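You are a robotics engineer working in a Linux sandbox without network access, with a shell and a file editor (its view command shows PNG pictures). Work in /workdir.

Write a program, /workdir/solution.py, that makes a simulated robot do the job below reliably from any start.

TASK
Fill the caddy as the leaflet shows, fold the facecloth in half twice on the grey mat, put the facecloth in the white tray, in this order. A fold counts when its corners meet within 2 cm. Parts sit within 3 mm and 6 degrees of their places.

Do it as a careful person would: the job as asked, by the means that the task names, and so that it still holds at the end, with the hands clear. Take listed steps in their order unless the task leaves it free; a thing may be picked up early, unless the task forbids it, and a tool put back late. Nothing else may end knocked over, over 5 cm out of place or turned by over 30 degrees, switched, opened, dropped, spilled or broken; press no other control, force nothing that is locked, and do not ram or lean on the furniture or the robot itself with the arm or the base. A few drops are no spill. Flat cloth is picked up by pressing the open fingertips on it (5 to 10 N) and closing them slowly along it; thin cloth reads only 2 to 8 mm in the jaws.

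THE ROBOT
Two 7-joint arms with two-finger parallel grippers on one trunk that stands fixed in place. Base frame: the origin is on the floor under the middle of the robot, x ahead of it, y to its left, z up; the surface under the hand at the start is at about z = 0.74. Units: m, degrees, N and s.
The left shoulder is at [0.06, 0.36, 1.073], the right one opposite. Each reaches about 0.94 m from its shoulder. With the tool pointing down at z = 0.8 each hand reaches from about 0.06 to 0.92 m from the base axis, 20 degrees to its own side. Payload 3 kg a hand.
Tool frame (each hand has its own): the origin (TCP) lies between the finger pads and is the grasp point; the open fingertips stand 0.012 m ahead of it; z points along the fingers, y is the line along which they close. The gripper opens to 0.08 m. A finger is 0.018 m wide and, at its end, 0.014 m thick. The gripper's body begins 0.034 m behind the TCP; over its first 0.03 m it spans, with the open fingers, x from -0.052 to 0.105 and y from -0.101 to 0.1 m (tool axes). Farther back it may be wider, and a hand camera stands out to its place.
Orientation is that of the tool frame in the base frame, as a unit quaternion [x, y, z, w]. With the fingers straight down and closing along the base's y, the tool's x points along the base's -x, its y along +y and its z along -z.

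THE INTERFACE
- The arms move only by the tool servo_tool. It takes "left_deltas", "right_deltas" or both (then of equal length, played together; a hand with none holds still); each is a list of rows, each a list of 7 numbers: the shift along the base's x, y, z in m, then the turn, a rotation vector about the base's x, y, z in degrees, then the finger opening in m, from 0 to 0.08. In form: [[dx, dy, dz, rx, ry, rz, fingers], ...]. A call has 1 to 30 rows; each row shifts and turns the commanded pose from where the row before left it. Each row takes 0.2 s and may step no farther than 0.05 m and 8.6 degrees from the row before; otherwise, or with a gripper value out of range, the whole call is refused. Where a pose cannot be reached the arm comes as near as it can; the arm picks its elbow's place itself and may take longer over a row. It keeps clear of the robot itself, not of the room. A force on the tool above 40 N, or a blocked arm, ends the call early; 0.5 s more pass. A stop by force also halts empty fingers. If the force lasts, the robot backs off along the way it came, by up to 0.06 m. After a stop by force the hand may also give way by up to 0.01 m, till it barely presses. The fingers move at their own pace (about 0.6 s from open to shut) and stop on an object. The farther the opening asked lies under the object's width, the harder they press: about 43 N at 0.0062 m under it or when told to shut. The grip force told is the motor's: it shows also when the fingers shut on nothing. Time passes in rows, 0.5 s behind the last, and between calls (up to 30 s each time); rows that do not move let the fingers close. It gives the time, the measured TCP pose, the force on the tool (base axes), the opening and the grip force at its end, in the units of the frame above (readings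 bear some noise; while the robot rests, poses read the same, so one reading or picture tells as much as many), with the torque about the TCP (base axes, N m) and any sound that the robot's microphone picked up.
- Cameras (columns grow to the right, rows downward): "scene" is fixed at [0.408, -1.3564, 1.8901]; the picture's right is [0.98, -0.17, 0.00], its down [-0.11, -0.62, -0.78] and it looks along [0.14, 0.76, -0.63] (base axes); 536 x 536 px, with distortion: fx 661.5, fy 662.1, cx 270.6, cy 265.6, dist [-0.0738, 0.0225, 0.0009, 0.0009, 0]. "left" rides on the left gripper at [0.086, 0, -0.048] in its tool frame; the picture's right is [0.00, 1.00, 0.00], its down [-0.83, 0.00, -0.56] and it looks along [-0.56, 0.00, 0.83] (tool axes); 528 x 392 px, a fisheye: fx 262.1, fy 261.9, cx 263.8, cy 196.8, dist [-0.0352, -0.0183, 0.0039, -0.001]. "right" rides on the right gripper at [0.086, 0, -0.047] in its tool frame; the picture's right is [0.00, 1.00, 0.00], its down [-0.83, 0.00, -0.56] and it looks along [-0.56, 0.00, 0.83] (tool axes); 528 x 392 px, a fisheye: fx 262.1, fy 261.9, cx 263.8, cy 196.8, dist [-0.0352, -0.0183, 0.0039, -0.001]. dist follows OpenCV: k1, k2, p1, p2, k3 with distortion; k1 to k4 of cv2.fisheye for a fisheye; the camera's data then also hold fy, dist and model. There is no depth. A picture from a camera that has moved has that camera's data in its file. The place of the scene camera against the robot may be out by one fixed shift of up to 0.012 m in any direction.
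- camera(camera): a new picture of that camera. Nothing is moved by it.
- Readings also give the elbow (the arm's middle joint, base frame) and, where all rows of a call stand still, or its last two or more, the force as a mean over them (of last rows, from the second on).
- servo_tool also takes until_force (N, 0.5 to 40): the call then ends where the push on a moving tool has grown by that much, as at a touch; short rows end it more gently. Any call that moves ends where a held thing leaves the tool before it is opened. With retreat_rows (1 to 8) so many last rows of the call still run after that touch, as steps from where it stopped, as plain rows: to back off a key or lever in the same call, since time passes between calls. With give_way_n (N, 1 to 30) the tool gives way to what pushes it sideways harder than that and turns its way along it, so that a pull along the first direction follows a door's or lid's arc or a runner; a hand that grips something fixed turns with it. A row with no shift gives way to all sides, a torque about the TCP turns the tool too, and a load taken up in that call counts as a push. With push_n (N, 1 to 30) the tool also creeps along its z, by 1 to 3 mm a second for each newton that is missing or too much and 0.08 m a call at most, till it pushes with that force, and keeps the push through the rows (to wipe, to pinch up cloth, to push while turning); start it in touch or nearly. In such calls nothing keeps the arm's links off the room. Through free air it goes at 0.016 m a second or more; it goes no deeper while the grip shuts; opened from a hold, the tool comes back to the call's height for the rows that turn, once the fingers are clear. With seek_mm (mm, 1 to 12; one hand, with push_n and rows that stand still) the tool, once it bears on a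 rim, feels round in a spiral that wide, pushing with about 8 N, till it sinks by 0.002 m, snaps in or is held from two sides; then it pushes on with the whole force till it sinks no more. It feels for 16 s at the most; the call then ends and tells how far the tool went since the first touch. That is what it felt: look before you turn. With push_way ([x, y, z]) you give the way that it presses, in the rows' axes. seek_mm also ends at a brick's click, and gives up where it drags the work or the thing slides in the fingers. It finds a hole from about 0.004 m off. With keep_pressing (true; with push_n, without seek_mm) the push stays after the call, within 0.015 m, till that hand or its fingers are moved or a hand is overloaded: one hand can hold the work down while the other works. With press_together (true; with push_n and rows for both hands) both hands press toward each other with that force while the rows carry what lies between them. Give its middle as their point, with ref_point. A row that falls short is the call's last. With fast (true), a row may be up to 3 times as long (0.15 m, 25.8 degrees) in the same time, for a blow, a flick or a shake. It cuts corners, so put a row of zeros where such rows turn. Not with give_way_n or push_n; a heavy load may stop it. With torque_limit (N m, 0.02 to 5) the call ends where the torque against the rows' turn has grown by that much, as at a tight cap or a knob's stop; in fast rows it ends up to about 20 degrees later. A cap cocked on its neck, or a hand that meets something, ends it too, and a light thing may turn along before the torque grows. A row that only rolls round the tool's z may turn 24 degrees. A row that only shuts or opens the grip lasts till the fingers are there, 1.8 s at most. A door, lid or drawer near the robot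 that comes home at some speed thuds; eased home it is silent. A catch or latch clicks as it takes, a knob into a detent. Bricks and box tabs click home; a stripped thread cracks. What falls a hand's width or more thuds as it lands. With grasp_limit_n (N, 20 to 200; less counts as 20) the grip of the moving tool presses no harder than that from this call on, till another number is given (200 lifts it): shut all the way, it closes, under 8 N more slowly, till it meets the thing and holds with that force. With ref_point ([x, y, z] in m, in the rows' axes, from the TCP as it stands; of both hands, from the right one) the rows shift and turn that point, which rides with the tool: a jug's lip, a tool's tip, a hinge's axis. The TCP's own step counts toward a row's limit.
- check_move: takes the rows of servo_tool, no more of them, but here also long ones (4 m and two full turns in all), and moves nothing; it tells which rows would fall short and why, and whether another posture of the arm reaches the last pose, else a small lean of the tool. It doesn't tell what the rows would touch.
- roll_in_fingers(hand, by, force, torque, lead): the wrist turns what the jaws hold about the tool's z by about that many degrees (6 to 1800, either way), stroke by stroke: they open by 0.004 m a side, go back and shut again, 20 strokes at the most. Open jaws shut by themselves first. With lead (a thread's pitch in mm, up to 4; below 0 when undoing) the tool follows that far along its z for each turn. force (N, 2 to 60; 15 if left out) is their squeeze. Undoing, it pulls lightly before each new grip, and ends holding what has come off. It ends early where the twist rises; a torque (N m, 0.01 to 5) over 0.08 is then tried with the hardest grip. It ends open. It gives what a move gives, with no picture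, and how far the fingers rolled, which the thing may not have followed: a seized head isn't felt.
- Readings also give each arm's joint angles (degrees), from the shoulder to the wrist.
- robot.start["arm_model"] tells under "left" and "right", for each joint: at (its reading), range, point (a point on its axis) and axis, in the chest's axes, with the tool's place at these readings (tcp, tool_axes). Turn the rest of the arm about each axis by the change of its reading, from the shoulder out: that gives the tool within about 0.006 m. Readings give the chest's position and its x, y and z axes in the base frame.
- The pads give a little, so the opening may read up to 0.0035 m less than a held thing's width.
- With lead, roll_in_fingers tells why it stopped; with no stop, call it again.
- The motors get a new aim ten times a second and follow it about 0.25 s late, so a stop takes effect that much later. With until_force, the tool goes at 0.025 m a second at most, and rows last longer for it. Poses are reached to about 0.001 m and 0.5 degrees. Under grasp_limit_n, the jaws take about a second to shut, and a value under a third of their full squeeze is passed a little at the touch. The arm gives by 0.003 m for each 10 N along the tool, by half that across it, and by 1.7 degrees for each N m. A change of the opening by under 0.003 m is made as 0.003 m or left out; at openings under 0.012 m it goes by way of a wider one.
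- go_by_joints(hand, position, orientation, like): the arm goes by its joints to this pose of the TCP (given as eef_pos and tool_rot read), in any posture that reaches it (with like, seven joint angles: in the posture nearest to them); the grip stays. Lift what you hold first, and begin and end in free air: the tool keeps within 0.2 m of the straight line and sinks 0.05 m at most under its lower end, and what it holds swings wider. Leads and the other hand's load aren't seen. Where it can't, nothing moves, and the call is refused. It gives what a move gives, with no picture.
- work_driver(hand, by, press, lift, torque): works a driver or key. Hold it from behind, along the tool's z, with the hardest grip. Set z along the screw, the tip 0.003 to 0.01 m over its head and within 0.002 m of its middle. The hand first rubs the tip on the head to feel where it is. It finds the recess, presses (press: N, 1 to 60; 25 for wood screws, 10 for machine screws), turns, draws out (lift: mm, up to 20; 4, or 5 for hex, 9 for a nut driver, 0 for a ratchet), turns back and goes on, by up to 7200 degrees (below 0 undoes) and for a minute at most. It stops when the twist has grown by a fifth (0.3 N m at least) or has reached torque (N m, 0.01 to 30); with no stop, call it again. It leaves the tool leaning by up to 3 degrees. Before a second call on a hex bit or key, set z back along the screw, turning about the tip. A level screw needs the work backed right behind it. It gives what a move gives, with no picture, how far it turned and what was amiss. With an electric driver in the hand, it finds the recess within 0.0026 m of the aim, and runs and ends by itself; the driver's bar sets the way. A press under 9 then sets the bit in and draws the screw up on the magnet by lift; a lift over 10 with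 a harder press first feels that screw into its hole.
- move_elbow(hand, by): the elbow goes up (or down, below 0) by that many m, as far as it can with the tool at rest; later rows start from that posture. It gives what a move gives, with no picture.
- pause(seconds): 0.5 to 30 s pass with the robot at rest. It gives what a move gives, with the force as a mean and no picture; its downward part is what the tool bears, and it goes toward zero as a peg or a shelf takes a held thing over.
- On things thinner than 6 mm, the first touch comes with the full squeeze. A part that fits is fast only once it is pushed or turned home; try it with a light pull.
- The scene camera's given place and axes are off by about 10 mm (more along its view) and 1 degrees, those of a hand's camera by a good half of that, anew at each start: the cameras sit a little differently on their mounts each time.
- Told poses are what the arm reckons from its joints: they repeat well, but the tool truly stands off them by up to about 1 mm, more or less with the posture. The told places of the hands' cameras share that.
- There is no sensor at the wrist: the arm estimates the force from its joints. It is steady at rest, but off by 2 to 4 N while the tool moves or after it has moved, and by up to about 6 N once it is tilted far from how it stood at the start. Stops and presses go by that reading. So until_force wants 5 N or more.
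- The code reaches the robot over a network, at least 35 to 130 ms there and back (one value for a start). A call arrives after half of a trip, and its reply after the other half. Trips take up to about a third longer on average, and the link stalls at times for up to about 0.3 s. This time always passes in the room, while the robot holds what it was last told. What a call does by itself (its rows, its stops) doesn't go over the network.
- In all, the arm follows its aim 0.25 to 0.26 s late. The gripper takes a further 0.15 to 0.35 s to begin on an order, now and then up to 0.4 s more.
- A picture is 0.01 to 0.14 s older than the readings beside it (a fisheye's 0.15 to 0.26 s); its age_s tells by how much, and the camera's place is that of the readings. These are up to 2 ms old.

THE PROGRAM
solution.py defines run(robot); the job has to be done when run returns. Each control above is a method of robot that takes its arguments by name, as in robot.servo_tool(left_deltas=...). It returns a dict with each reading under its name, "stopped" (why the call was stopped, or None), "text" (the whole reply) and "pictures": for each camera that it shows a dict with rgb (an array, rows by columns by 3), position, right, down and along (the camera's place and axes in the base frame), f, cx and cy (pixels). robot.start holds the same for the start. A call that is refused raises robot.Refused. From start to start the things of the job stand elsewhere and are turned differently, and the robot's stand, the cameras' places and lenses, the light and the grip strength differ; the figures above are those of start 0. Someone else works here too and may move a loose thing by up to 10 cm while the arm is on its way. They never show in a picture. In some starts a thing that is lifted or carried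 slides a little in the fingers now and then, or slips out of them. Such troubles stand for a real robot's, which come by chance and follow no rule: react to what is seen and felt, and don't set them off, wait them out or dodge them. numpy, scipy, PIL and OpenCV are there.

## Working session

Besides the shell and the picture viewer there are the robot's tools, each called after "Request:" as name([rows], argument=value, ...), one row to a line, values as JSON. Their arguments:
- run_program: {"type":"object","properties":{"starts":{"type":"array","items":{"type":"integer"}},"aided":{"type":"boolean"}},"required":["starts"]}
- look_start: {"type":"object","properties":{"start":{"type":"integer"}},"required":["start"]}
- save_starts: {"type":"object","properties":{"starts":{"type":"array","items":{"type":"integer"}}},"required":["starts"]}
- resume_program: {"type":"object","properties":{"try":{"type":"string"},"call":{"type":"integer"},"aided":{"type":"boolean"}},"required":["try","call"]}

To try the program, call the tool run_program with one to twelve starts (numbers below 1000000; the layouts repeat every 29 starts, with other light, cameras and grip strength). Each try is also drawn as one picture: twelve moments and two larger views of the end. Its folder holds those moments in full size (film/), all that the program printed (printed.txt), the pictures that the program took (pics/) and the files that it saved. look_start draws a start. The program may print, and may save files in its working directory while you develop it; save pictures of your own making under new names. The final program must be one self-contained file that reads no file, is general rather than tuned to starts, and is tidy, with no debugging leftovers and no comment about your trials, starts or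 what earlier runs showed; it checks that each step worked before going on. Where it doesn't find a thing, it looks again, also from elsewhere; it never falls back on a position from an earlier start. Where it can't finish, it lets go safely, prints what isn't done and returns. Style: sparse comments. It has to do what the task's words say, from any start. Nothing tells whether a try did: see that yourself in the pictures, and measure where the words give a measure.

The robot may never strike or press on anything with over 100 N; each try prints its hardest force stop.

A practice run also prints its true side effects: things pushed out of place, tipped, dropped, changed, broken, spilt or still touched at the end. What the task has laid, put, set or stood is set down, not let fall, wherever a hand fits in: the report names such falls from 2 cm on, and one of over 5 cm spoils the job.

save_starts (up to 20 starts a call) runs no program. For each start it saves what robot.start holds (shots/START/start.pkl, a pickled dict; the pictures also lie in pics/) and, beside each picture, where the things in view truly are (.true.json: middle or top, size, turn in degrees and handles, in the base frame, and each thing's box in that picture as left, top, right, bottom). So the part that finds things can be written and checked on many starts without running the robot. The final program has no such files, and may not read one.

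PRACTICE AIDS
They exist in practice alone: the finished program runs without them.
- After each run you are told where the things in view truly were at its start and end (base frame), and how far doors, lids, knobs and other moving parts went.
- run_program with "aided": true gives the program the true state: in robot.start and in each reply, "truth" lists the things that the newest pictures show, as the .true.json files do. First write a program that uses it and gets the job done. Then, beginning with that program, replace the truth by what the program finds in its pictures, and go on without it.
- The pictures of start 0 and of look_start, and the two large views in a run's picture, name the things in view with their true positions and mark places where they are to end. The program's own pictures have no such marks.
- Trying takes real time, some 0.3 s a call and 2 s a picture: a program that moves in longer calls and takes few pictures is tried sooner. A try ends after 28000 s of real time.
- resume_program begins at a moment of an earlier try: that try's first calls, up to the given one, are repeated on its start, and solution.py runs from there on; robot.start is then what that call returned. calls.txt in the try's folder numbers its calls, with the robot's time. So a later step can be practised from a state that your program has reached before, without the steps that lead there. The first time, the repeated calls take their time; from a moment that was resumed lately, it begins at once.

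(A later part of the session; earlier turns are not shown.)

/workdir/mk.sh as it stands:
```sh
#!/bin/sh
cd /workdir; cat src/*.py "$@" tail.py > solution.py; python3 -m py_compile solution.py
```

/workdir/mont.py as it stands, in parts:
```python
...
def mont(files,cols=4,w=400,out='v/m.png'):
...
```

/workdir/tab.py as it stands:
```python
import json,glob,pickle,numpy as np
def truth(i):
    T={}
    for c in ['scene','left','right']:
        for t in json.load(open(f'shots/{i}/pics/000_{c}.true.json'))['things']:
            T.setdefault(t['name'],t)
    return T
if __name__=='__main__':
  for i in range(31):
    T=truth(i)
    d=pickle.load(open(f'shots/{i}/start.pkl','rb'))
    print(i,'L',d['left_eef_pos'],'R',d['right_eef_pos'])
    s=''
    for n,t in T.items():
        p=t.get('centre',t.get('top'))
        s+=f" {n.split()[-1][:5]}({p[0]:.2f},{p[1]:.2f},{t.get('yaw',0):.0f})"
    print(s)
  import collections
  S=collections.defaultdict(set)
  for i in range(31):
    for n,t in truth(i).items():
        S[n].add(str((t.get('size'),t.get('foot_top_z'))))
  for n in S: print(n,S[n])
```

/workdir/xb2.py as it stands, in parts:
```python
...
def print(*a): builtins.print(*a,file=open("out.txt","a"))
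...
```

Request:
run_program(starts=[3001,3002,3003,3004,3005,3006,3007,3008,3009,3010,3011,3012], aided=false)

```text
start 3001: the program ran to its end; ended at 515 s after 247 calls; force stops 0; side effects: none; picture: runs/099_start3001/film.png
truly, at the start (base frame, m): manicure caddy middle [0.82, 0.175, 0.752], turned -93.0 degrees; hand mist bottle middle [0.655, 0.064, 0.783], turned -158.0 degrees; cotton pad jar middle [0.716, 0.367, 0.765], turned -76.0 degrees; buffer block middle [0.652, 0.151, 0.782], turned -165.0 degrees; hand balm tub middle [0.641, 0.231, 0.766], turned -68.0 degrees; finger bowl middle [0.56, 0.382, 0.757], turned -40.0 degrees; cuticle oil dropper middle [0.583, 0.189, 0.775], turned -34.0 degrees; scrubbing brush middle [0.574, 0.106, 0.752], turned -91.0 degrees; wooden jar lid middle [0.655, -0.453, 0.753], turned -117.0 degrees; facecloth middle [0.706, -0.186, 0.743], its own corners [[0.537, -0.055, 0.743], [0.584, -0.352, 0.743], [0.865, -0.313, 0.743], [0.818, -0.016, 0.744]], 100% lying open; grey mat top [0.695, -0.16, 0.74], turned -90.0 degrees; tray top [0.832, -0.497, 0.744], turned -96.0 degrees
truly, at the end (base frame, m): manicure caddy middle [0.818, 0.184, 0.752], turned -94.0 degrees; hand mist bottle middle [0.855, 0.267, 0.794], turned -141.0 degrees; cotton pad jar middle [0.849, 0.204, 0.777], turned -37.0 degrees; buffer block middle [0.848, 0.143, 0.79], turned 177.0 degrees; hand balm tub middle [0.845, 0.094, 0.778], turned 8.0 degrees; finger bowl middle [0.788, 0.262, 0.772], turned -84.0 degrees; cuticle oil dropper middle [0.782, 0.197, 0.787], turned -22.0 degrees; scrubbing brush middle [0.78, 0.124, 0.77], turned -93.0 degrees; wooden jar lid middle [0.849, 0.203, 0.808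], turned -49.0 degrees; facecloth middle [0.832, -0.496, 0.756], its own corners [[0.754, -0.556, 0.753], [0.739, -0.547, 0.759], [0.752, -0.546, 0.764], [0.762, -0.548, 0.747]], 28% lying open; grey mat top [0.695, -0.16, 0.74], turned -90.0 degrees; tray top [0.832, -0.497, 0.744], turned -96.0 degrees; white tray middle [0.832, -0.497, 0.755], turned -96.0 degrees

start 3002: the program ran to its end; ended at 456 s after 228 calls; force stops 0; side effects: none; picture: runs/099_start3002/film.png
truly, at the start (base frame, m): manicure caddy middle [0.793, 0.304, 0.752], turned -96.0 degrees; hand mist bottle middle [0.659, 0.256, 0.783], turned -3.0 degrees; cotton pad jar middle [0.617, 0.348, 0.765], turned -52.0 degrees; buffer block middle [0.775, 0.468, 0.782], turned 155.0 degrees; hand balm tub middle [0.713, 0.137, 0.766], turned 90.0 degrees; finger bowl middle [0.551, 0.221, 0.757], turned -64.0 degrees; cuticle oil dropper middle [0.623, 0.167, 0.775], turned -82.0 degrees; scrubbing brush middle [0.651, 0.415, 0.752], turned 179.0 degrees; wooden jar lid middle [0.612, -0.34, 0.753], turned -9.0 degrees; facecloth middle [0.72, -0.062, 0.743], its own corners [[0.564, 0.085, 0.743], [0.583, -0.215, 0.743], [0.866, -0.204, 0.743], [0.848, 0.096, 0.744]], 100% lying open; grey mat top [0.695, -0.06, 0.74], turned -90.0 degrees; tray top [0.795, -0.416, 0.744], turned -103.0 degrees
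truly, at the end (base frame, m): manicure caddy middle [0.793, 0.304, 0.752], turned -96.0 degrees; hand mist bottle middle [0.834, 0.385, 0.794], turned 12.0 degrees; cotton pad jar middle [0.824, 0.322, 0.777], turned -141.0 degrees; buffer block middle [0.821, 0.261, 0.79], turned 84.0 degrees; hand balm tub middle [0.816, 0.213, 0.778], turned 136.0 degrees; finger bowl middle [0.767, 0.381, 0.772], turned -93.0 degrees; cuticle oil dropper middle [0.758, 0.317, 0.787], turned -67.0 degrees; scrubbing brush middle [0.752, 0.246, 0.77], turned 84.0 degrees; wooden jar lid middle [0.825, 0.322, 0.808], turned 46.0 degrees; facecloth middle [0.796, -0.421, 0.756], its own corners [[0.698, -0.455, 0.753], [0.697, -0.443, 0.761], [0.71, -0.442, 0.765], [0.707, -0.453, 0.747]], 29% lying open; grey mat top [0.695, -0.06, 0.74], turned -90.0 degrees; tray top [0.795, -0.416, 0.744], turned -103.0 degrees; white tray middle [0.795, -0.416, 0.755], turned -103.0 degrees

start 3003: the program ran to its end; ended at 474 s after 227 calls; force stops 0; side effects: none; picture: runs/099_start3003/film.png
truly, at the start (base frame, m): manicure caddy middle [0.752, 0.221, 0.752], turned 92.0 degrees; hand mist bottle middle [0.841, 0.385, 0.783], turned 78.0 degrees; cotton pad jar middle [0.812, 0.491, 0.765], turned -120.0 degrees; buffer block middle [0.749, 0.4, 0.782], turned 4.0 degrees; hand balm tub middle [0.564, 0.354, 0.766], turned 49.0 degrees; finger bowl middle [0.578, 0.503, 0.757], turned -29.0 degrees; cuticle oil dropper middle [0.62, 0.294, 0.775], turned -128.0 degrees; scrubbing brush middle [0.598, 0.151, 0.752], turned 126.0 degrees; wooden jar lid middle [0.593, -0.416, 0.753], turned -78.0 degrees; facecloth middle [0.707, -0.082, 0.743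], its own corners [[0.543, 0.056, 0.743], [0.579, -0.243, 0.743], [0.861, -0.215, 0.743], [0.826, 0.083, 0.744]], 100% lying open; grey mat top [0.695, -0.06, 0.74], turned -90.0 degrees; tray top [0.788, -0.383, 0.744], turned -72.0 degrees; white tray middle [0.788, -0.383, 0.755], turned -72.0 degrees
truly, at the end (base frame, m): manicure caddy middle [0.752, 0.221, 0.752], turned 92.0 degrees; hand mist bottle middle [0.724, 0.136, 0.794], turned 58.0 degrees; cotton pad jar middle [0.723, 0.198, 0.777], turned -84.0 degrees; buffer block middle [0.718, 0.26, 0.79], turned -87.0 degrees; hand balm tub middle [0.717, 0.308, 0.778], turned 64.0 degrees; finger bowl middle [0.79, 0.148, 0.772], turned -83.0 degrees; cuticle oil dropper middle [0.788, 0.213, 0.787], turned -117.0 degrees; scrubbing brush middle [0.783, 0.285, 0.77], turned -87.0 degrees; wooden jar lid middle [0.724, 0.198, 0.808], turned -9.0 degrees; facecloth middle [0.789, -0.386, 0.756], its own corners [[0.727, -0.468, 0.753], [0.724, -0.461, 0.76], [0.734, -0.455, 0.766], [0.731, -0.463, 0.747]], 27% lying open; grey mat top [0.695, -0.06, 0.74], turned -90.0 degrees; tray top [0.788, -0.383, 0.744], turned -72.0 degrees; white tray middle [0.788, -0.383, 0.755], turned -72.0 degrees

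start 3004: the program ran to its end; ended at 538 s after 256 calls; force stops 0; side effects: none; picture: runs/099_start3004/film.png
truly, at the start (base frame, m): manicure caddy middle [0.835, 0.34, 0.752], turned -87.0 degrees; hand mist bottle middle [0.665, 0.371, 0.783], turned -71.0 degrees; cotton pad jar middle [0.675, 0.274, 0.765], turned -107.0 degrees; buffer block middle [0.804, 0.542, 0.782], turned 50.0 degrees; hand balm tub middle [0.689, 0.184, 0.766], turned -1.0 degrees; finger bowl middle [0.66, 0.518, 0.757], turned 9.0 degrees; cuticle oil dropper middle [0.766, 0.18, 0.775], turned -162.0 degrees; scrubbing brush middle [0.608, 0.403, 0.752], turned 86.0 degrees; wooden jar lid middle [0.663, -0.336, 0.753], turned -51.0 degrees; facecloth middle [0.773, -0.036, 0.743], its own corners [[0.626, 0.12, 0.743], [0.626, -0.181, 0.743], [0.91, -0.187, 0.743], [0.91, 0.114, 0.744]], 100% lying open; grey mat top [0.745, -0.01, 0.74], turned -90.0 degrees; tray top [0.857, -0.311, 0.744], turned -95.0 degrees; white tray middle [0.857, -0.311, 0.755], turned -95.0 degrees
truly, at the end (base frame, m): manicure caddy middle [0.828, 0.335, 0.752], turned -89.0 degrees; hand mist bottle middle [0.859, 0.421, 0.794], turned -67.0 degrees; cotton pad jar middle [0.858, 0.358, 0.777], turned -35.0 degrees; buffer block middle [0.861, 0.295, 0.79], turned 1.0 degrees; hand balm tub middle [0.862, 0.248, 0.778], turned 11.0 degrees; finger bowl middle [0.792, 0.409, 0.772], turned -41.0 degrees; cuticle oil dropper middle [0.791, 0.345, 0.787], turned -148.0 degrees; scrubbing brush middle [0.794, 0.272, 0.77], turned 91.0 degrees; wooden jar lid middle [0.858, 0.357, 0.808], turned 7.0 degrees; facecloth middle [0.849, -0.318, 0.756], its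 own corners [[0.759, -0.375, 0.753], [0.762, -0.366, 0.761], [0.778, -0.369, 0.765], [0.767, -0.369, 0.747]], 27% lying open; grey mat top [0.745, -0.01, 0.74], turned -90.0 degrees; tray top [0.857, -0.311, 0.744], turned -95.0 degrees; white tray middle [0.857, -0.311, 0.755], turned -95.0 degrees

start 3005: the program ran to its end; ended at 472 s after 228 calls; force stops 0; side effects: none; picture: runs/099_start3005/film.png
truly, at the start (base frame, m): manicure caddy middle [0.788, 0.153, 0.752], turned -87.0 degrees; hand mist bottle middle [0.648, 0.266, 0.783], turned -120.0 degrees; cotton pad jar middle [0.657, 0.395, 0.765], turned 55.0 degrees; buffer block middle [0.653, 0.119, 0.782], turned 123.0 degrees; hand balm tub middle [0.675, 0.041, 0.766], turned -10.0 degrees; finger bowl middle [0.549, 0.261, 0.757], turned -154.0 degrees; cuticle oil dropper middle [0.732, 0.351, 0.775], turned -140.0 degrees; scrubbing brush middle [0.556, 0.084, 0.752], turned -106.0 degrees; wooden jar lid middle [0.558, -0.471, 0.753], turned -37.0 degrees; facecloth middle [0.729, -0.173, 0.743], its own corners [[0.575, -0.024, 0.743], [0.59, -0.325, 0.743], [0.873, -0.317, 0.743], [0.858, -0.016, 0.744]], 100% lying open; grey mat top [0.695, -0.16, 0.74], turned -90.0 degrees; tray top [0.729, -0.461, 0.744], turned -97.0 degrees; white tray middle [0.729, -0.461, 0.755], turned -97.0 degrees
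truly, at the end (base frame, m): manicure caddy middle [0.781, 0.154, 0.752], turned -89.0 degrees; hand mist bottle middle [0.812, 0.239, 0.794], turned -126.0 degrees; cotton pad jar middle [0.81, 0.176, 0.777], turned 102.0 degrees; buffer block middle [0.814, 0.114, 0.79], turned -178.0 degrees; hand balm tub middle [0.815, 0.066, 0.778], turned 8.0 degrees; finger bowl middle [0.746, 0.227, 0.772], turned 178.0 degrees; cuticle oil dropper middle [0.744, 0.164, 0.787], turned -139.0 degrees; scrubbing brush middle [0.748, 0.092, 0.77], turned -89.0 degrees; wooden jar lid middle [0.81, 0.176, 0.808], turned 38.0 degrees; facecloth middle [0.729, -0.463, 0.756], its own corners [[0.638, -0.52, 0.753], [0.641, -0.513, 0.761], [0.655, -0.51, 0.766], [0.649, -0.513, 0.747]], 28% lying open; grey mat top [0.695, -0.16, 0.74], turned -90.0 degrees; tray top [0.729, -0.461, 0.744], turned -97.0 degrees; white tray middle [0.729, -0.461, 0.755], turned -97.0 degrees

start 3006: the program ran to its end; ended at 503 s after 242 calls; force stops 0; side effects: none; picture: runs/099_start3006/film.png
truly, at the start (base frame, m): manicure caddy middle [0.801, 0.151, 0.752], turned -94.0 degrees; hand mist bottle middle [0.829, 0.358, 0.783], turned 142.0 degrees; cotton pad jar middle [0.59, 0.208, 0.765], turned -98.0 degrees; buffer block middle [0.675, 0.191, 0.782], turned -67.0 degrees; hand balm tub middle [0.643, 0.285, 0.766], turned -86.0 degrees; finger bowl middle [0.515, 0.296, 0.757], turned 120.0 degrees; cuticle oil dropper middle [0.714, 0.328, 0.775], turned 121.0 degrees; scrubbing brush middle [0.621, 0.051, 0.752], turned -73.0 degrees; wooden jar lid middle [0.615, -0.397, 0.753], turned 50.0 degrees; facecloth middle [0.713, -0.152, 0.743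], its own corners [[0.592, 0.024, 0.743], [0.547, -0.273, 0.743], [0.826, -0.321, 0.743], [0.87, -0.023, 0.744]], 100% lying open; grey mat top [0.695, -0.16, 0.74], turned -90.0 degrees; tray top [0.792, -0.474, 0.744], turned -102.0 degrees
truly, at the end (base frame, m): manicure caddy middle [0.801, 0.151, 0.752], turned -94.0 degrees; hand mist bottle middle [0.839, 0.235, 0.794], turned 130.0 degrees; cotton pad jar middle [0.833, 0.172, 0.777], turned -57.0 degrees; buffer block middle [0.831, 0.11, 0.79], turned -94.0 degrees; hand balm tub middle [0.828, 0.061, 0.778], turned -88.0 degrees; finger bowl middle [0.772, 0.228, 0.772], turned 90.0 degrees; cuticle oil dropper middle [0.765, 0.163, 0.787], turned 117.0 degrees; scrubbing brush middle [0.763, 0.092, 0.77], turned -94.0 degrees; wooden jar lid middle [0.832, 0.171, 0.808], turned 108.0 degrees; facecloth middle [0.795, -0.476, 0.756], its own corners [[0.698, -0.518, 0.753], [0.701, -0.514, 0.761], [0.714, -0.515, 0.765], [0.708, -0.513, 0.747]], 28% lying open; grey mat top [0.695, -0.16, 0.74], turned -90.0 degrees; tray top [0.792, -0.474, 0.744], turned -102.0 degrees; white tray middle [0.792, -0.474, 0.755], turned -102.0 degrees

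start 3007: the program ran to its end; ended at 525 s after 259 calls; force stops 0; side effects: none; picture: runs/099_start3007/film.png
truly, at the start (base frame, m): manicure caddy middle [0.846, 0.371, 0.752], turned 89.0 degrees; hand mist bottle middle [0.745, 0.457, 0.783], turned -81.0 degrees; cotton pad jar middle [0.789, 0.578, 0.765], turned 2.0 degrees; buffer block middle [0.651, 0.233, 0.782], turned -4.0 degrees; hand balm tub middle [0.715, 0.239, 0.766], turned -69.0 degrees; finger bowl middle [0.62, 0.525, 0.757], turned 3.0 degrees; cuticle oil dropper middle [0.676, 0.429, 0.775], turned 143.0 degrees; scrubbing brush middle [0.673, 0.369, 0.752], turned 167.0 degrees; wooden jar lid middle [0.614, -0.297, 0.753], turned -117.0 degrees; facecloth middle [0.769, 0.021, 0.743], its own corners [[0.63, 0.184, 0.743], [0.615, -0.117, 0.743], [0.898, -0.136, 0.743], [0.913, 0.164, 0.744]], 100% lying open; grey mat top [0.745, 0.04, 0.74], turned -90.0 degrees; tray top [0.787, -0.31, 0.744], turned -93.0 degrees
truly, at the end (base frame, m): manicure caddy middle [0.812, 0.37, 0.752], turned 85.0 degrees; hand mist bottle middle [0.773, 0.287, 0.794], turned -99.0 degrees; cotton pad jar middle [0.779, 0.35, 0.777], turned 29.0 degrees; buffer block middle [0.783, 0.412, 0.79], turned 85.0 degrees; hand balm tub middle [0.787, 0.46, 0.778], turned -103.0 degrees; finger bowl middle [0.84, 0.292, 0.772], turned -56.0 degrees; cuticle oil dropper middle [0.847, 0.357, 0.787], turned 139.0 degrees; scrubbing brush middle [0.85, 0.429, 0.77], turned -95.0 degrees; wooden jar lid middle [0.78, 0.35, 0.808], turned -73.0 degrees; facecloth middle [0.785, -0.311, 0.756], its own corners [[0.701, -0.371, 0.753], [0.696, -0.363, 0.761], [0.709,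 -0.361, 0.765], [0.711, -0.364, 0.747]], 28% lying open; grey mat top [0.745, 0.04, 0.74], turned -90.0 degrees; tray top [0.787, -0.31, 0.744], turned -93.0 degrees; white tray middle [0.787, -0.31, 0.755], turned -93.0 degrees

start 3008: the program ran to its end; ended at 479 s after 228 calls; force stops 0; side effects: none; picture: runs/099_start3008/film.png
truly, at the start (base frame, m): manicure caddy middle [0.806, 0.32, 0.752], turned -99.0 degrees; hand mist bottle middle [0.563, 0.36, 0.783], turned 103.0 degrees; cotton pad jar middle [0.687, 0.5, 0.765], turned -40.0 degrees; buffer block middle [0.649, 0.417, 0.782], turned -33.0 degrees; hand balm tub middle [0.652, 0.201, 0.766], turned 165.0 degrees; finger bowl middle [0.56, 0.437, 0.757], turned 159.0 degrees; cuticle oil dropper middle [0.667, 0.256, 0.775], turned 149.0 degrees; scrubbing brush middle [0.666, 0.36, 0.752], turned 4.0 degrees; wooden jar lid middle [0.56, -0.293, 0.753], turned 117.0 degrees; facecloth middle [0.706, 0.012, 0.743], its own corners [[0.557, 0.166, 0.743], [0.561, -0.135, 0.743], [0.845, -0.137, 0.743], [0.841, 0.164, 0.744]], 100% lying open; grey mat top [0.695, -0.01, 0.74], turned -90.0 degrees; tray top [0.741, -0.296, 0.744], turned -89.0 degrees; white tray middle [0.741, -0.296, 0.755], turned -89.0 degrees
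truly, at the end (base frame, m): manicure caddy middle [0.802, 0.318, 0.752], turned -99.0 degrees; hand mist bottle middle [0.847, 0.397, 0.794], turned 109.0 degrees; cotton pad jar middle [0.836, 0.336, 0.777], turned -29.0 degrees; buffer block middle [0.828, 0.274, 0.79], turned -99.0 degrees; hand balm tub middle [0.821, 0.226, 0.778], turned -132.0 degrees; finger bowl middle [0.782, 0.398, 0.772], turned 104.0 degrees; cuticle oil dropper middle [0.769, 0.334, 0.787], turned 148.0 degrees; scrubbing brush middle [0.759, 0.262, 0.77], turned 81.0 degrees; wooden jar lid middle [0.836, 0.336, 0.808], turned 156.0 degrees; facecloth middle [0.742, -0.295, 0.757], its own corners [[0.667, -0.361, 0.752], [0.655, -0.353, 0.76], [0.67, -0.357, 0.765], [0.674, -0.353, 0.747]], 28% lying open; grey mat top [0.695, -0.01, 0.74], turned -90.0 degrees; tray top [0.741, -0.296, 0.744], turned -89.0 degrees; white tray middle [0.741, -0.296, 0.755], turned -89.0 degrees

start 3009: the program ran to its end; ended at 457 s after 234 calls; force stops 0; side effects: none; picture: runs/099_start3009/film.png
truly, at the start (base frame, m): manicure caddy middle [0.803, 0.282, 0.752], turned -98.0 degrees; hand mist bottle middle [0.568, 0.454, 0.783], turned 142.0 degrees; cotton pad jar middle [0.655, 0.304, 0.765], turned -156.0 degrees; buffer block middle [0.655, 0.514, 0.782], turned -157.0 degrees; hand balm tub middle [0.666, 0.158, 0.766], turned -46.0 degrees; finger bowl middle [0.646, 0.396, 0.757], turned 168.0 degrees; cuticle oil dropper middle [0.577, 0.355, 0.775], turned -82.0 degrees; scrubbing brush middle [0.562, 0.15, 0.752], turned 62.0 degrees; wooden jar lid middle [0.593, -0.258, 0.753], turned 34.0 degrees; facecloth middle [0.671, -0.061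, 0.743], its own corners [[0.518, 0.089, 0.743], [0.531, -0.212, 0.743], [0.815, -0.205, 0.743], [0.801, 0.095, 0.744]], 100% lying open; grey mat top [0.695, -0.06, 0.74], turned -90.0 degrees; tray top [0.832, -0.376, 0.744], turned -127.0 degrees; white tray middle [0.832, -0.376, 0.755], turned -127.0 degrees
truly, at the end (base frame, m): manicure caddy middle [0.803, 0.282, 0.752], turned -98.0 degrees; hand mist bottle middle [0.846, 0.361, 0.794], turned 134.0 degrees; cotton pad jar middle [0.836, 0.3, 0.777], turned -62.0 degrees; buffer block middle [0.83, 0.237, 0.79], turned 82.0 degrees; hand balm tub middle [0.823, 0.19, 0.778], turned -42.0 degrees; finger bowl middle [0.78, 0.36, 0.772], turned 118.0 degrees; cuticle oil dropper middle [0.768, 0.297, 0.787], turned -87.0 degrees; scrubbing brush middle [0.761, 0.225, 0.77], turned 82.0 degrees; facecloth middle [0.829, -0.377, 0.756], its own corners [[0.724, -0.384, 0.753], [0.729, -0.383, 0.761], [0.74, -0.389, 0.765], [0.735, -0.381, 0.747]], 27% lying open; grey mat top [0.695, -0.06, 0.74], turned -90.0 degrees; tray top [0.832, -0.376, 0.744], turned -127.0 degrees; white tray middle [0.832, -0.376, 0.755], turned -127.0 degrees

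start 3010: the program ran to its end; ended at 471 s after 229 calls; force stops 0; side effects: none; picture: runs/099_start3010/film.png
truly, at the start (base frame, m): manicure caddy middle [0.792, 0.383, 0.752], turned -93.0 degrees; hand mist bottle middle [0.63, 0.521, 0.783], turned 171.0 degrees; cotton pad jar middle [0.652, 0.334, 0.765], turned -125.0 degrees; buffer block middle [0.659, 0.246, 0.782], turned -154.0 degrees; hand balm tub middle [0.665, 0.435, 0.766], turned 70.0 degrees; finger bowl middle [0.722, 0.555, 0.757], turned -92.0 degrees; cuticle oil dropper middle [0.56, 0.239, 0.775], turned 11.0 degrees; scrubbing brush middle [0.565, 0.346, 0.752], turned 65.0 degrees; wooden jar lid middle [0.611, -0.345, 0.753], turned -136.0 degrees; facecloth middle [0.733, 0.01, 0.743], its own corners [[0.574, 0.154, 0.743], [0.599, -0.146, 0.743], [0.882, -0.129, 0.743], [0.857, 0.171, 0.744]], 100% lying open; grey mat top [0.695, 0.04, 0.74], turned -90.0 degrees; tray top [0.809, -0.289, 0.744], turned -118.0 degrees
truly, at the end (base frame, m): manicure caddy middle [0.791, 0.381, 0.752], turned -94.0 degrees; hand mist bottle middle [0.829, 0.463, 0.794], turned 159.0 degrees; cotton pad jar middle [0.822, 0.4, 0.777], turned -139.0 degrees; buffer block middle [0.821, 0.339, 0.79], turned 86.0 degrees; hand balm tub middle [0.817, 0.291, 0.778], turned 59.0 degrees; finger bowl middle [0.762, 0.458, 0.772], turned -104.0 degrees; cuticle oil dropper middle [0.756, 0.393, 0.787], turned 22.0 degrees; scrubbing brush middle [0.754, 0.322, 0.77], turned 86.0 degrees; wooden jar lid middle [0.822, 0.401, 0.808], turned -81.0 degrees; facecloth middle [0.799, -0.293, 0.756], its own corners [[0.695, -0.319, 0.753], [0.701, -0.312, 0.761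], [0.715, -0.318, 0.766], [0.705, -0.316, 0.748]], 28% lying open; grey mat top [0.695, 0.04, 0.74], turned -90.0 degrees; tray top [0.809, -0.289, 0.744], turned -118.0 degrees; white tray middle [0.809, -0.289, 0.755], turned -118.0 degrees

start 3011: the program ran to its end; ended at 469 s after 228 calls; force stops 0; side effects: none; picture: runs/099_start3011/film.png
truly, at the start (base frame, m): manicure caddy middle [0.789, 0.262, 0.752], turned -85.0 degrees; hand mist bottle middle [0.596, 0.359, 0.783], turned -112.0 degrees; cotton pad jar middle [0.663, 0.27, 0.765], turned -13.0 degrees; buffer block middle [0.675, 0.187, 0.782], turned -11.0 degrees; hand balm tub middle [0.564, 0.215, 0.766], turned -46.0 degrees; finger bowl middle [0.746, 0.45, 0.757], turned -36.0 degrees; cuticle oil dropper middle [0.542, 0.35, 0.775], turned -130.0 degrees; scrubbing brush middle [0.635, 0.107, 0.752], turned 130.0 degrees; wooden jar lid middle [0.54, -0.427, 0.753], turned -79.0 degrees; facecloth middle [0.716, -0.131, 0.743], its own corners [[0.558, 0.013, 0.743], [0.581, -0.287, 0.743], [0.864, -0.271, 0.743], [0.841, 0.029, 0.744]], 100% lying open; grey mat top [0.695, -0.11, 0.74], turned -90.0 degrees; tray top [0.709, -0.396, 0.744], turned -90.0 degrees; white tray middle [0.709, -0.396, 0.755], turned -90.0 degrees
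truly, at the end (base frame, m): manicure caddy middle [0.787, 0.261, 0.752], turned -85.0 degrees; hand mist bottle middle [0.811, 0.349, 0.794], turned -114.0 degrees; cotton pad jar middle [0.814, 0.286, 0.777], turned 70.0 degrees; buffer block middle [0.822, 0.224, 0.79], turned -85.0 degrees; hand balm tub middle [0.827, 0.176, 0.778], turned -43.0 degrees; finger bowl middle [0.746, 0.333, 0.772], turned -44.0 degrees; cuticle oil dropper middle [0.75, 0.268, 0.787], turned -126.0 degrees; scrubbing brush middle [0.759, 0.197, 0.77], turned 95.0 degrees; wooden jar lid middle [0.815, 0.286, 0.808], turned -5.0 degrees; facecloth middle [0.708, -0.398, 0.756], its own corners [[0.625, -0.464, 0.753], [0.629, -0.459, 0.761], [0.641, -0.457, 0.765], [0.634, -0.456, 0.747]], 27% lying open; grey mat top [0.695, -0.11, 0.74], turned -90.0 degrees; tray top [0.709, -0.396, 0.744], turned -90.0 degrees; white tray middle [0.709, -0.396, 0.755], turned -90.0 degrees

start 3012: the program ran to its end; ended at 478 s after 231 calls; force stops 0; side effects: none; picture: runs/099_start3012/film.png
truly, at the start (base frame, m): manicure caddy middle [0.776, 0.332, 0.752], turned -97.0 degrees; hand mist bottle middle [0.64, 0.391, 0.783], turned 154.0 degrees; cotton pad jar middle [0.832, 0.083, 0.765], turned 73.0 degrees; buffer block middle [0.632, 0.154, 0.782], turned 178.0 degrees; hand balm tub middle [0.56, 0.09, 0.766], turned -67.0 degrees; finger bowl middle [0.567, 0.406, 0.757], turned 118.0 degrees; cuticle oil dropper middle [0.582, 0.29, 0.775], turned 141.0 degrees; scrubbing brush middle [0.586, 0.219, 0.752], turned -179.0 degrees; wooden jar lid middle [0.539, -0.348, 0.753], turned -177.0 degrees; facecloth middle [0.675, -0.118, 0.743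], its own corners [[0.522, 0.032, 0.743], [0.535, -0.269, 0.743], [0.819, -0.262, 0.743], [0.805, 0.038, 0.744]], 100% lying open; grey mat top [0.695, -0.11, 0.74], turned -90.0 degrees; tray top [0.731, -0.43, 0.744], turned -77.0 degrees; white tray middle [0.731, -0.43, 0.755], turned -77.0 degrees
truly, at the end (base frame, m): manicure caddy middle [0.776, 0.332, 0.752], turned -97.0 degrees; hand mist bottle middle [0.817, 0.412, 0.794], turned 155.0 degrees; cotton pad jar middle [0.808, 0.35, 0.777], turned 130.0 degrees; buffer block middle [0.803, 0.288, 0.79], turned 83.0 degrees; hand balm tub middle [0.798, 0.24, 0.778], turned -63.0 degrees; finger bowl middle [0.75, 0.409, 0.772], turned 68.0 degrees; cuticle oil dropper middle [0.742, 0.345, 0.787], turned 143.0 degrees; scrubbing brush middle [0.734, 0.273, 0.77], turned 84.0 degrees; wooden jar lid middle [0.809, 0.35, 0.808], turned -113.0 degrees; facecloth middle [0.73, -0.432, 0.756], its own corners [[0.661, -0.51, 0.753], [0.659, -0.505, 0.761], [0.67, -0.5, 0.765], [0.669, -0.502, 0.747]], 27% lying open; grey mat top [0.695, -0.11, 0.74], turned -90.0 degrees; tray top [0.731, -0.43, 0.744], turned -77.0 degrees; white tray middle [0.731, -0.43, 0.755], turned -77.0 degrees
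```

```bash
cd /workdir && cat sd.py && python3 sd.py 098 && cat mkx2.py && ls runs/099_start3001
```

```text
import glob,sys,re,numpy as np
# corners in the frame of the stack: x from the open side to the first fold, y from the spine to the open end; relative to the bottom corner c3
for r in sys.argv[1:]:
  for d in sorted(glob.glob(f'runs/{int(r):03d}_*'),key=lambda d:int(d.split('start')[1])):
    o=d.split('start')[1]
    for l in open(d+'/out.txt'):
        w=l.split()
        if len(w)<2: continue
        if w[1]=='VAR': o+=' '+w[2].replace(':0.',':.').replace('-0.','-.').strip('{}')
        if w[1]=='outline': P=np.array(eval(l[l.index('[['):l.index(']]')+2])); tray=l[l.index('IN')+3:].split(']')[0].strip('[ ').split() if ' IN ' in l else None
        if w[1]=='%%' and w[2] in ('over','clamp') :
            c=np.array(eval(l[l.index('[['):l.index(']]')+2]))
            if w[2]=="over": o+=" OV(%d,%d)"%(c[1][1]-c[2][1],c[2][0]-c[1][0])
            else: o+=' op%s'%w[-4]
        if w[1]=='##' and w[2]!='0':
            c=np.array(eval(l[l.index('[['):l.index(']]')+2]))
            if w[2]=='1': o+=' L%d,%d R%d,%d'%(*(c[0]-c[3]),*(c[1]-c[2]))
            else:
                k=np.argmin(np.linalg.norm(P-c.mean(0),axis=1)); e=P[k-1]-P[k]+P[k-2]-P[k-3]; a=np.arctan2(e[1],e[0])
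                R=np.array([[np.cos(a),-np.sin(a)],[np.sin(a),np.cos(a)]]); m=np.round((c-c[3])@R).astype(int)
                o+=('\n    TRAY(%s)'%','.join(str(round(float(x))) for x in tray) if tray else '')+' =(%d,%d)(%d,%d)(%d,%d)M%.0f t%s'%(*m[0],*m[1],*m[2],max(np.linalg.norm(a-b) for a in c for b in c),w[-2][3:].ljust(2,'0'))
        if (w[1]=='TROUBLE' and ('facecloth' in l or ' L' in o)) or 'Error' in l or 'Trouble:' in l or 'Refused' in l: o+=' !!'+l.strip()[-60:]
    print(o[-330:])
2001  L-11,3 R-3,3 L2,10 R1,4 op5.1 =(-10,4)(-9,6)(-6,-4)M11 t71 =(-10,7)(-10,12)(-8,6)M16 t70 op9.5
    TRAY(4,1) =(-6,6)(-1,6)(2,-5)M13 t72
2002 
2003  L-12,4 R-4,3 L3,12 R0,4 op5.3 =(-12,4)(-9,9)(-8,-2)M13 t73 =(-11,6)(-11,11)(-10,4)M16 t72 op9.9
    TRAY(-1,-3) =(-5,9)(1,8)(2,-5)M16 t73
2004  L-12,4 R-5,3 L3,11 R1,6 op5.4 =(-11,5)(-11,8)(-7,-3)M13 t73 =(-10,6)(-11,10)(-9,3)M15 t70 op10.2
    TRAY(6,2) =(-7,6)(-2,6)(2,-7)M16 t73
2005  L-13,4 R-4,3 L3,13 R0,5 op5.3 =(-13,4)(-10,11)(-8,0)M15 t74 =(-12,5)(-11,13)(-8,4)M17 t72 op9.5
    TRAY(9,3) =(-9,7)(-5,8)(-1,-6)M16 t82
2006  L-14,3 R-5,3 L2,14 R2,5 op5.1 =(-14,4)(-13,6)(-10,-5)M14 t75 =(-14,6)(-15,11)(-12,4)M19 t70 op9.6
    TRAY(3,2) =(-10,5)(-7,2)(-5,-11)M17 t75
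2007  L-13,4 R-6,4 L4,12 R2,7 op5.5 =(-12,5)(-13,9)(-8,-2)M15 t72 =(-12,6)(-13,12)(-10,6)M18 t71 op9.7
    TRAY(1,3) =(-7,8)(-2,9)(2,-3)M14 t72
2008  L-10,3 R-4,4 L4,10 R0,4 op5.1 =(-9,4)(-9,7)(-6,-4)M11 t73 =(-10,9)(-8,15)(-4,10)M17 t70 op9.7
    TRAY(2,1) =(-3,12)(6,12)(8,-1)M17 t73
2009  L-13,3 R-3,2 L2,12 R0,3 op5.0 =(-12,3)(-11,11)(-9,0)M16 t73 =(-11,5)(-12,13)(-11,6)M18 t72 op9.2
    TRAY(5,5) =(-10,9)(-7,10)(-5,-4)M14 t78
2010  L-12,4 R-5,2 L4,12 R1,5 op5.2 =(-11,4)(-11,7)(-6,-5)M13 t73 =(-11,6)(-11,12)(-8,4)M16 t68 op9.9
    TRAY(3,0) =(-8,7)(-3,6)(0,-6)M16 t72
2011  L-14,5 R-6,4 L4,13 R3,7 op5.6 =(-14,5)(-13,9)(-9,-2)M16 t72 =(-12,7)(-13,12)(-9,5)M18 t71 op10.6
    TRAY(8,1) =(-9,8)(-6,7)(-2,-6)M15 t83
2012  L-13,4 R-6,3 L3,12 R2,6 op5.0 =(-12,4)(-10,8)(-6,-4)M12 t73 =(-12,6)(-9,12)(-8,6)M15 t69 op8.9
    TRAY(1,-2) =(-8,8)(-2,6)(-1,-7)M16 t72
# usage: mk({start: overrides}) ; the start is recognised by the order of tray place and a hash-free key (scene picture mean)
import os,pickle,numpy as np
from tab import truth as truth0
HOOK='''

def truth_cloth(tag):
    t=[t for t in _LOG[-1]['truth'] or [] if t['name']=='facecloth']
    if not t: return
    t=t[0]; c=np.array(t['own_corners'])[:,:2]
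    trace('##',tag,np.round(c*1000).astype(int).tolist(),'top',t['top_z'],t['lies_open'])
def snap(F):
    if V.get('snap'): F.arms.robot.r.camera(camera='scene')
def peek(F,hand,tag,yaw,look=True):
    if look: F.arms.look(hand)
    t=[t for t in _LOG[-1]['truth'] or [] if t['name']=='facecloth']
    if not t: return
    t=t[0]; c=np.array(t['own_corners']); p,q=F.arms.pose(hand)
    trace('%%',tag,F.folds,np.round(spin(-yaw).apply(c-p)*1000).astype(int).tolist(),round(F.arms.opening(hand)*1000,1),F.arms.state[hand+'_grip_force'],F.arms.state[hand+'_contact_force'][2],len(_LOG)-1)
'''
def mk(variants, full=False, base=dict(sy=-0.02), extra=''):
    """variants: {layout: [dicts]} or list; picked by the try's folder name if it can be seen"""
    src=HOOK+'''
TAB=%r
_run0=run
def run(robot):
    V.update(%r)
    t=[t for t in robot.start.get('truth') or [] if t['name']=='tray']
    v=min(TAB.items(),key=lambda kv:np.hypot(*np.subtract(kv[0],t[0]['top'][:2])))[1] if t and TAB else {}
    V.update(v); trace('VAR',str(v).replace(' ','').replace("'",''))
    if not %r: Filler.fill=lambda s: None
    _run0(robot)
'''%({tuple(truth0(s%29)['tray']['top'][:2]):v for s,v in variants.items()},base,full)+extra
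    open('xc.py','w').write(src); os.system('./mk.sh xc.py')
calls.txt
film
film.png
pics
printed.txt
solution.py
```

View /workdir/runs/099_start3001/film.png

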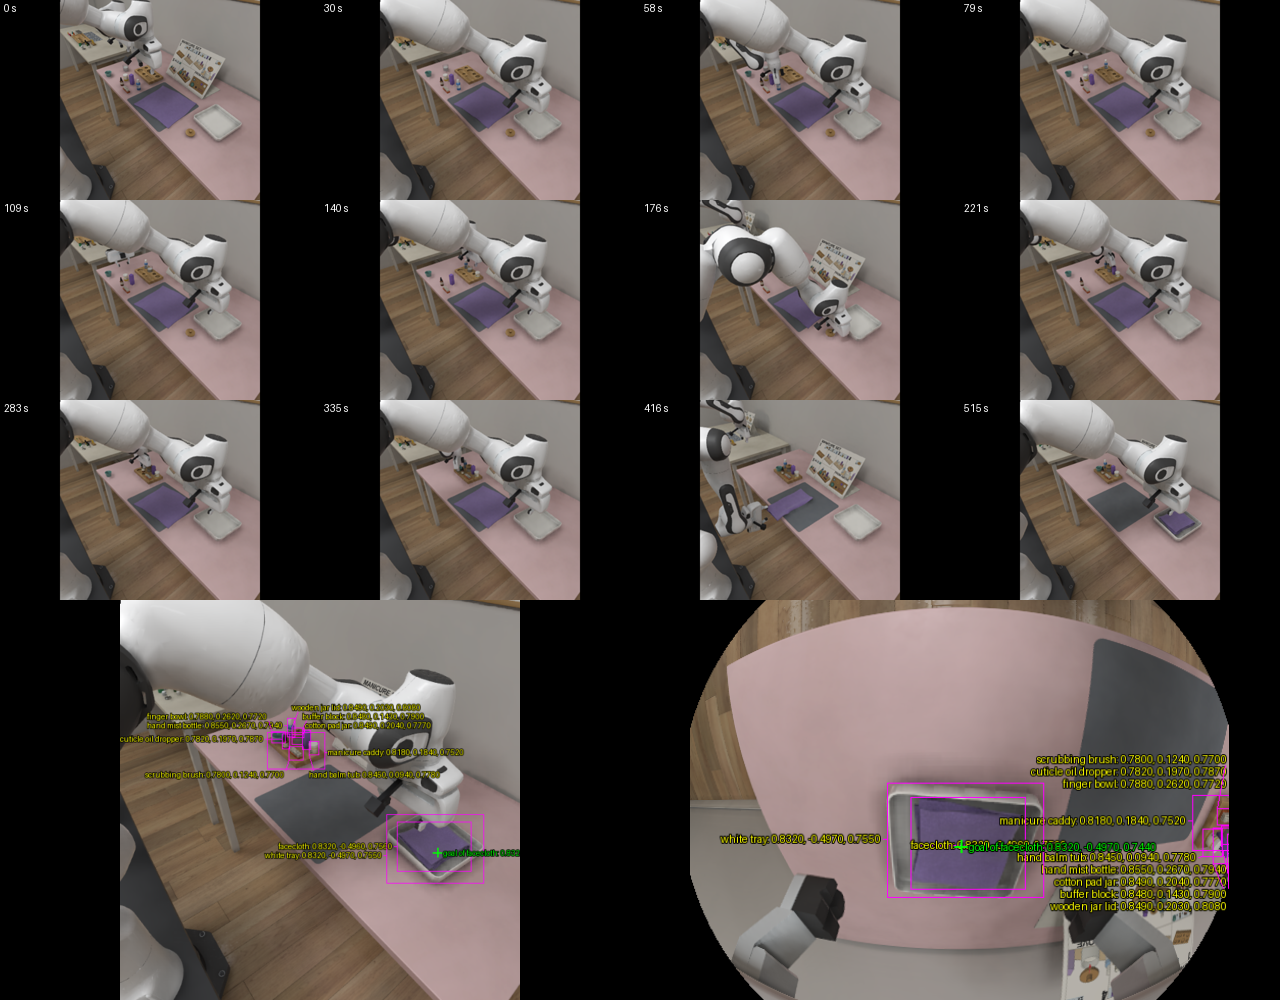

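```bash
cd /workdir && cat > un.py <<'E'
import numpy as np,sys
def show(s,c,yaw):
    c=np.array(c)*1000; a=np.radians((yaw+45)%90-45)
    ex=np.array([-np.sin(a),np.cos(a)]); ey=-np.array([np.cos(a),np.sin(a)])
    m=np.c_[(c[:,:2]-c[3,:2])@ex,(c[:,:2]-c[3,:2])@ey]
    M=max(np.linalg.norm(a[:2]-b[:2]) for a in c for b in c); M3=max(np.linalg.norm(a-b) for a in c for b in c)
    print(s,np.round(m[:3]).astype(int).tolist(),'M%.1f'%M,'3d %.1f'%M3); return m[:3]
if __name__=='__main__':
  D={3001:([[0.754, -0.556, 0.753], [0.739, -0.547, 0.759], [0.752, -0.546, 0.764], [0.762, -0.548, 0.747]],-96),
  3002:([[0.698, -0.455, 0.753], [0.697, -0.443, 0.761], [0.71, -0.442, 0.765], [0.707, -0.453, 0.747]],-103),
  3003:([[0.727, -0.468, 0.753], [0.724, -0.461, 0.76], [0.734, -0.455, 0.766], [0.731, -0.463, 0.747]],-72),
  3004:([[0.759, -0.375, 0.753], [0.762, -0.366, 0.761], [0.778, -0.369, 0.765], [0.767, -0.369, 0.747]],-95),
  3005:([[0.638, -0.52, 0.753], [0.641, -0.513, 0.761], [0.655, -0.51, 0.766], [0.649, -0.513, 0.747]],-97),
  3006:([[0.698, -0.518, 0.753], [0.701, -0.514, 0.761], [0.714, -0.515, 0.765], [0.708, -0.513, 0.747]],-102),
  3007:([[0.701, -0.371, 0.753], [0.696, -0.363, 0.761], [0.709, -0.361, 0.765], [0.711, -0.364, 0.747]],-93),
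  3008:([[0.667, -0.361, 0.752], [0.655, -0.353, 0.76], [0.67, -0.357, 0.765], [0.674, -0.353, 0.747]],-89),
  3009:([[0.724, -0.384, 0.753], [0.729, -0.383, 0.761], [0.74, -0.389, 0.765], [0.735, -0.381, 0.747]],-127),
  3010:([[0.695, -0.319, 0.753], [0.701, -0.312, 0.761], [0.715, -0.318, 0.766], [0.705, -0.316, 0.748]],-118),
  3011:([[0.625, -0.464, 0.753], [0.629, -0.459, 0.761], [0.641, -0.457, 0.765], [0.634, -0.456, 0.747]],-90),
  3012:([[0.661, -0.51, 0.753], [0.659, -0.505, 0.761], [0.67, -0.5, 0.765], [0.669, -0.502, 0.747]],-77)}
  m=np.array([show(s,*v) for s,v in D.items()]); print(m.mean(0).round(1),m.std(0).round(1))
E
python3 un.py; cat runs/099_start3001/calls.txt | tail -75 | cut -c1-150
```

```text
3001 [[-9, 7], [-1, 23], [1, 10]] M23.0 3d 26.0
3002 [[-4, 8], [7, 12], [11, 0]] M17.7 3d 21.4
3003 [[-4, 5], [4, 6], [7, -5]] M14.8 3d 20.8
3004 [[-7, 7], [3, 5], [1, -11]] M19.9 3d 23.3
3005 [[-8, 10], [-1, 8], [4, -6]] M19.7 3d 23.6
3006 [[-7, 9], [-2, 7], [-1, -6]] M16.3 3d 20.2
3007 [[-8, 10], [0, 15], [3, 2]] M15.0 3d 20.5
3008 [[-8, 7], [0, 19], [-4, 4]] M19.0 3d 23.0
3009 [[-9, 7], [-5, 4], [-3, -9]] M16.8 3d 20.6
3010 [[-7, 7], [2, 5], [3, -10]] M20.0 3d 23.9
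3011 [[-8, 9], [-3, 5], [-1, -7]] M17.5 3d 21.2
3012 [[-6, 10], [-1, 10], [2, -1]] M13.5 3d 18.1
[[-7.   8.1]
 [ 0.2  9.9]
 [ 1.9 -3.3]] [[1.7 1.3]
 [3.3 5.9]
 [4.1 6.1]]
173 322.4 s servo_tool
174 335.1 s servo_tool
175 337.1 s servo_tool
176 338.8 s servo_tool
177 338.9 s camera
178 341.9 s servo_tool
179 344.9 s servo_tool
180 344.9 s camera
181 348.7 s servo_tool
182 352.9 s servo_tool
183 354.8 s servo_tool
184 354.9 s camera
185 355.0 s camera
186 356.1 s servo_tool
187 357.0 s servo_tool
188 359.6 s servo_tool
189 368.0 s servo_tool
190 369.1 s servo_tool
191 372.5 s servo_tool
192 376.6 s servo_tool
193 381.7 s servo_tool
194 383.3 s servo_tool
195 384.9 s servo_tool
196 389.1 s servo_tool
197 392.8 s servo_tool
198 392.9 s camera
199 395.6 s servo_tool
200 396.6 s servo_tool
201 397.6 s servo_tool
202 400.1 s servo_tool
203 405.3 s servo_tool
204 406.8 s servo_tool
205 409.6 s servo_tool
206 409.6 s camera
207 415.8 s servo_tool
208 416.9 s servo_tool
209 419.4 s servo_tool
210 420.2 s servo_tool
211 422.2 s servo_tool
212 428.1 s servo_tool
213 429.9 s servo_tool
214 431.5 s servo_tool
215 435.4 s servo_tool
216 435.5 s camera
217 438.7 s servo_tool
218 438.7 s camera
219 442.6 s servo_tool
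220 443.6 s servo_tool
221 444.7 s servo_tool
222 447.3 s servo_tool
223 453.9 s servo_tool
224 460.4 s servo_tool
225 462.0 s servo_tool
226 463.5 s servo_tool
227 467.5 s servo_tool
228 467.5 s camera
229 473.6 s servo_tool
230 475.0 s servo_tool
231 477.4 s servo_tool
232 480.1 s servo_tool
233 482.1 s servo_tool
234 482.1 s camera
235 486.2 s servo_tool
236 492.1 s servo_tool
237 492.2 s camera
238 494.7 s servo_tool
239 499.9 s servo_tool
240 502.6 s servo_tool
241 504.4 s servo_tool
242 506.1 s servo_tool
243 509.8 s servo_tool
244 509.9 s camera
245 512.6 s servo_tool
246 512.6 s camera
247 515.2 s servo_tool
```

```bash
cd /workdir && ls runs/099_start3001/pics | grep png | tail -12; cat mont.py; python3 - <<'E'
import glob
from mont import mont
fs=[]
for s in (3001,3008,3004):
    f=sorted(glob.glob(f'runs/099_start{s}/pics/*right.png'))
    fs+=[f[-8],f[-7],f[-5],f[-2]]
print(fs)
mont(fs,4,480)
E
```

```text
214_right.png
219_left.png
220_right.png
235_right.png
243_right.png
254_right.png
257_right.png
268_right.png
274_right.png
278_right.png
285_right.png
287_right.png
import sys,glob,cv2,numpy as np
def mont(files,cols=4,w=400,out='v/m.png'):
    ims=[]
    for f in files:
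        im=cv2.imread(f); 
        if 'scene' not in f and 'film' not in f: im=im[::-1,::-1].copy()
        im=cv2.resize(im,(w,w*3//4),interpolation=cv2.INTER_AREA); cv2.putText(im,f.split('start')[1].replace('/pics/',' ').replace('.png',''),(3,14),0,0.45,(0,255,255),1); ims.append(im)
    while len(ims)%cols: ims.append(0*ims[0])
    cv2.imwrite(out,np.vstack([np.hstack(ims[i:i+cols]) for i in range(0,len(ims),cols)]))
['runs/099_start3001/pics/243_right.png', 'runs/099_start3001/pics/254_right.png', 'runs/099_start3001/pics/268_right.png', 'runs/099_start3001/pics/285_right.png', 'runs/099_start3008/pics/222_right.png', 'runs/099_start3008/pics/233_right.png', 'runs/099_start3008/pics/246_right.png', 'runs/099_start3008/pics/264_right.png', 'runs/099_start3004/pics/254_right.png', 'runs/099_start3004/pics/265_right.png', 'runs/099_start3004/pics/278_right.png', 'runs/099_start3004/pics/296_right.png']
```

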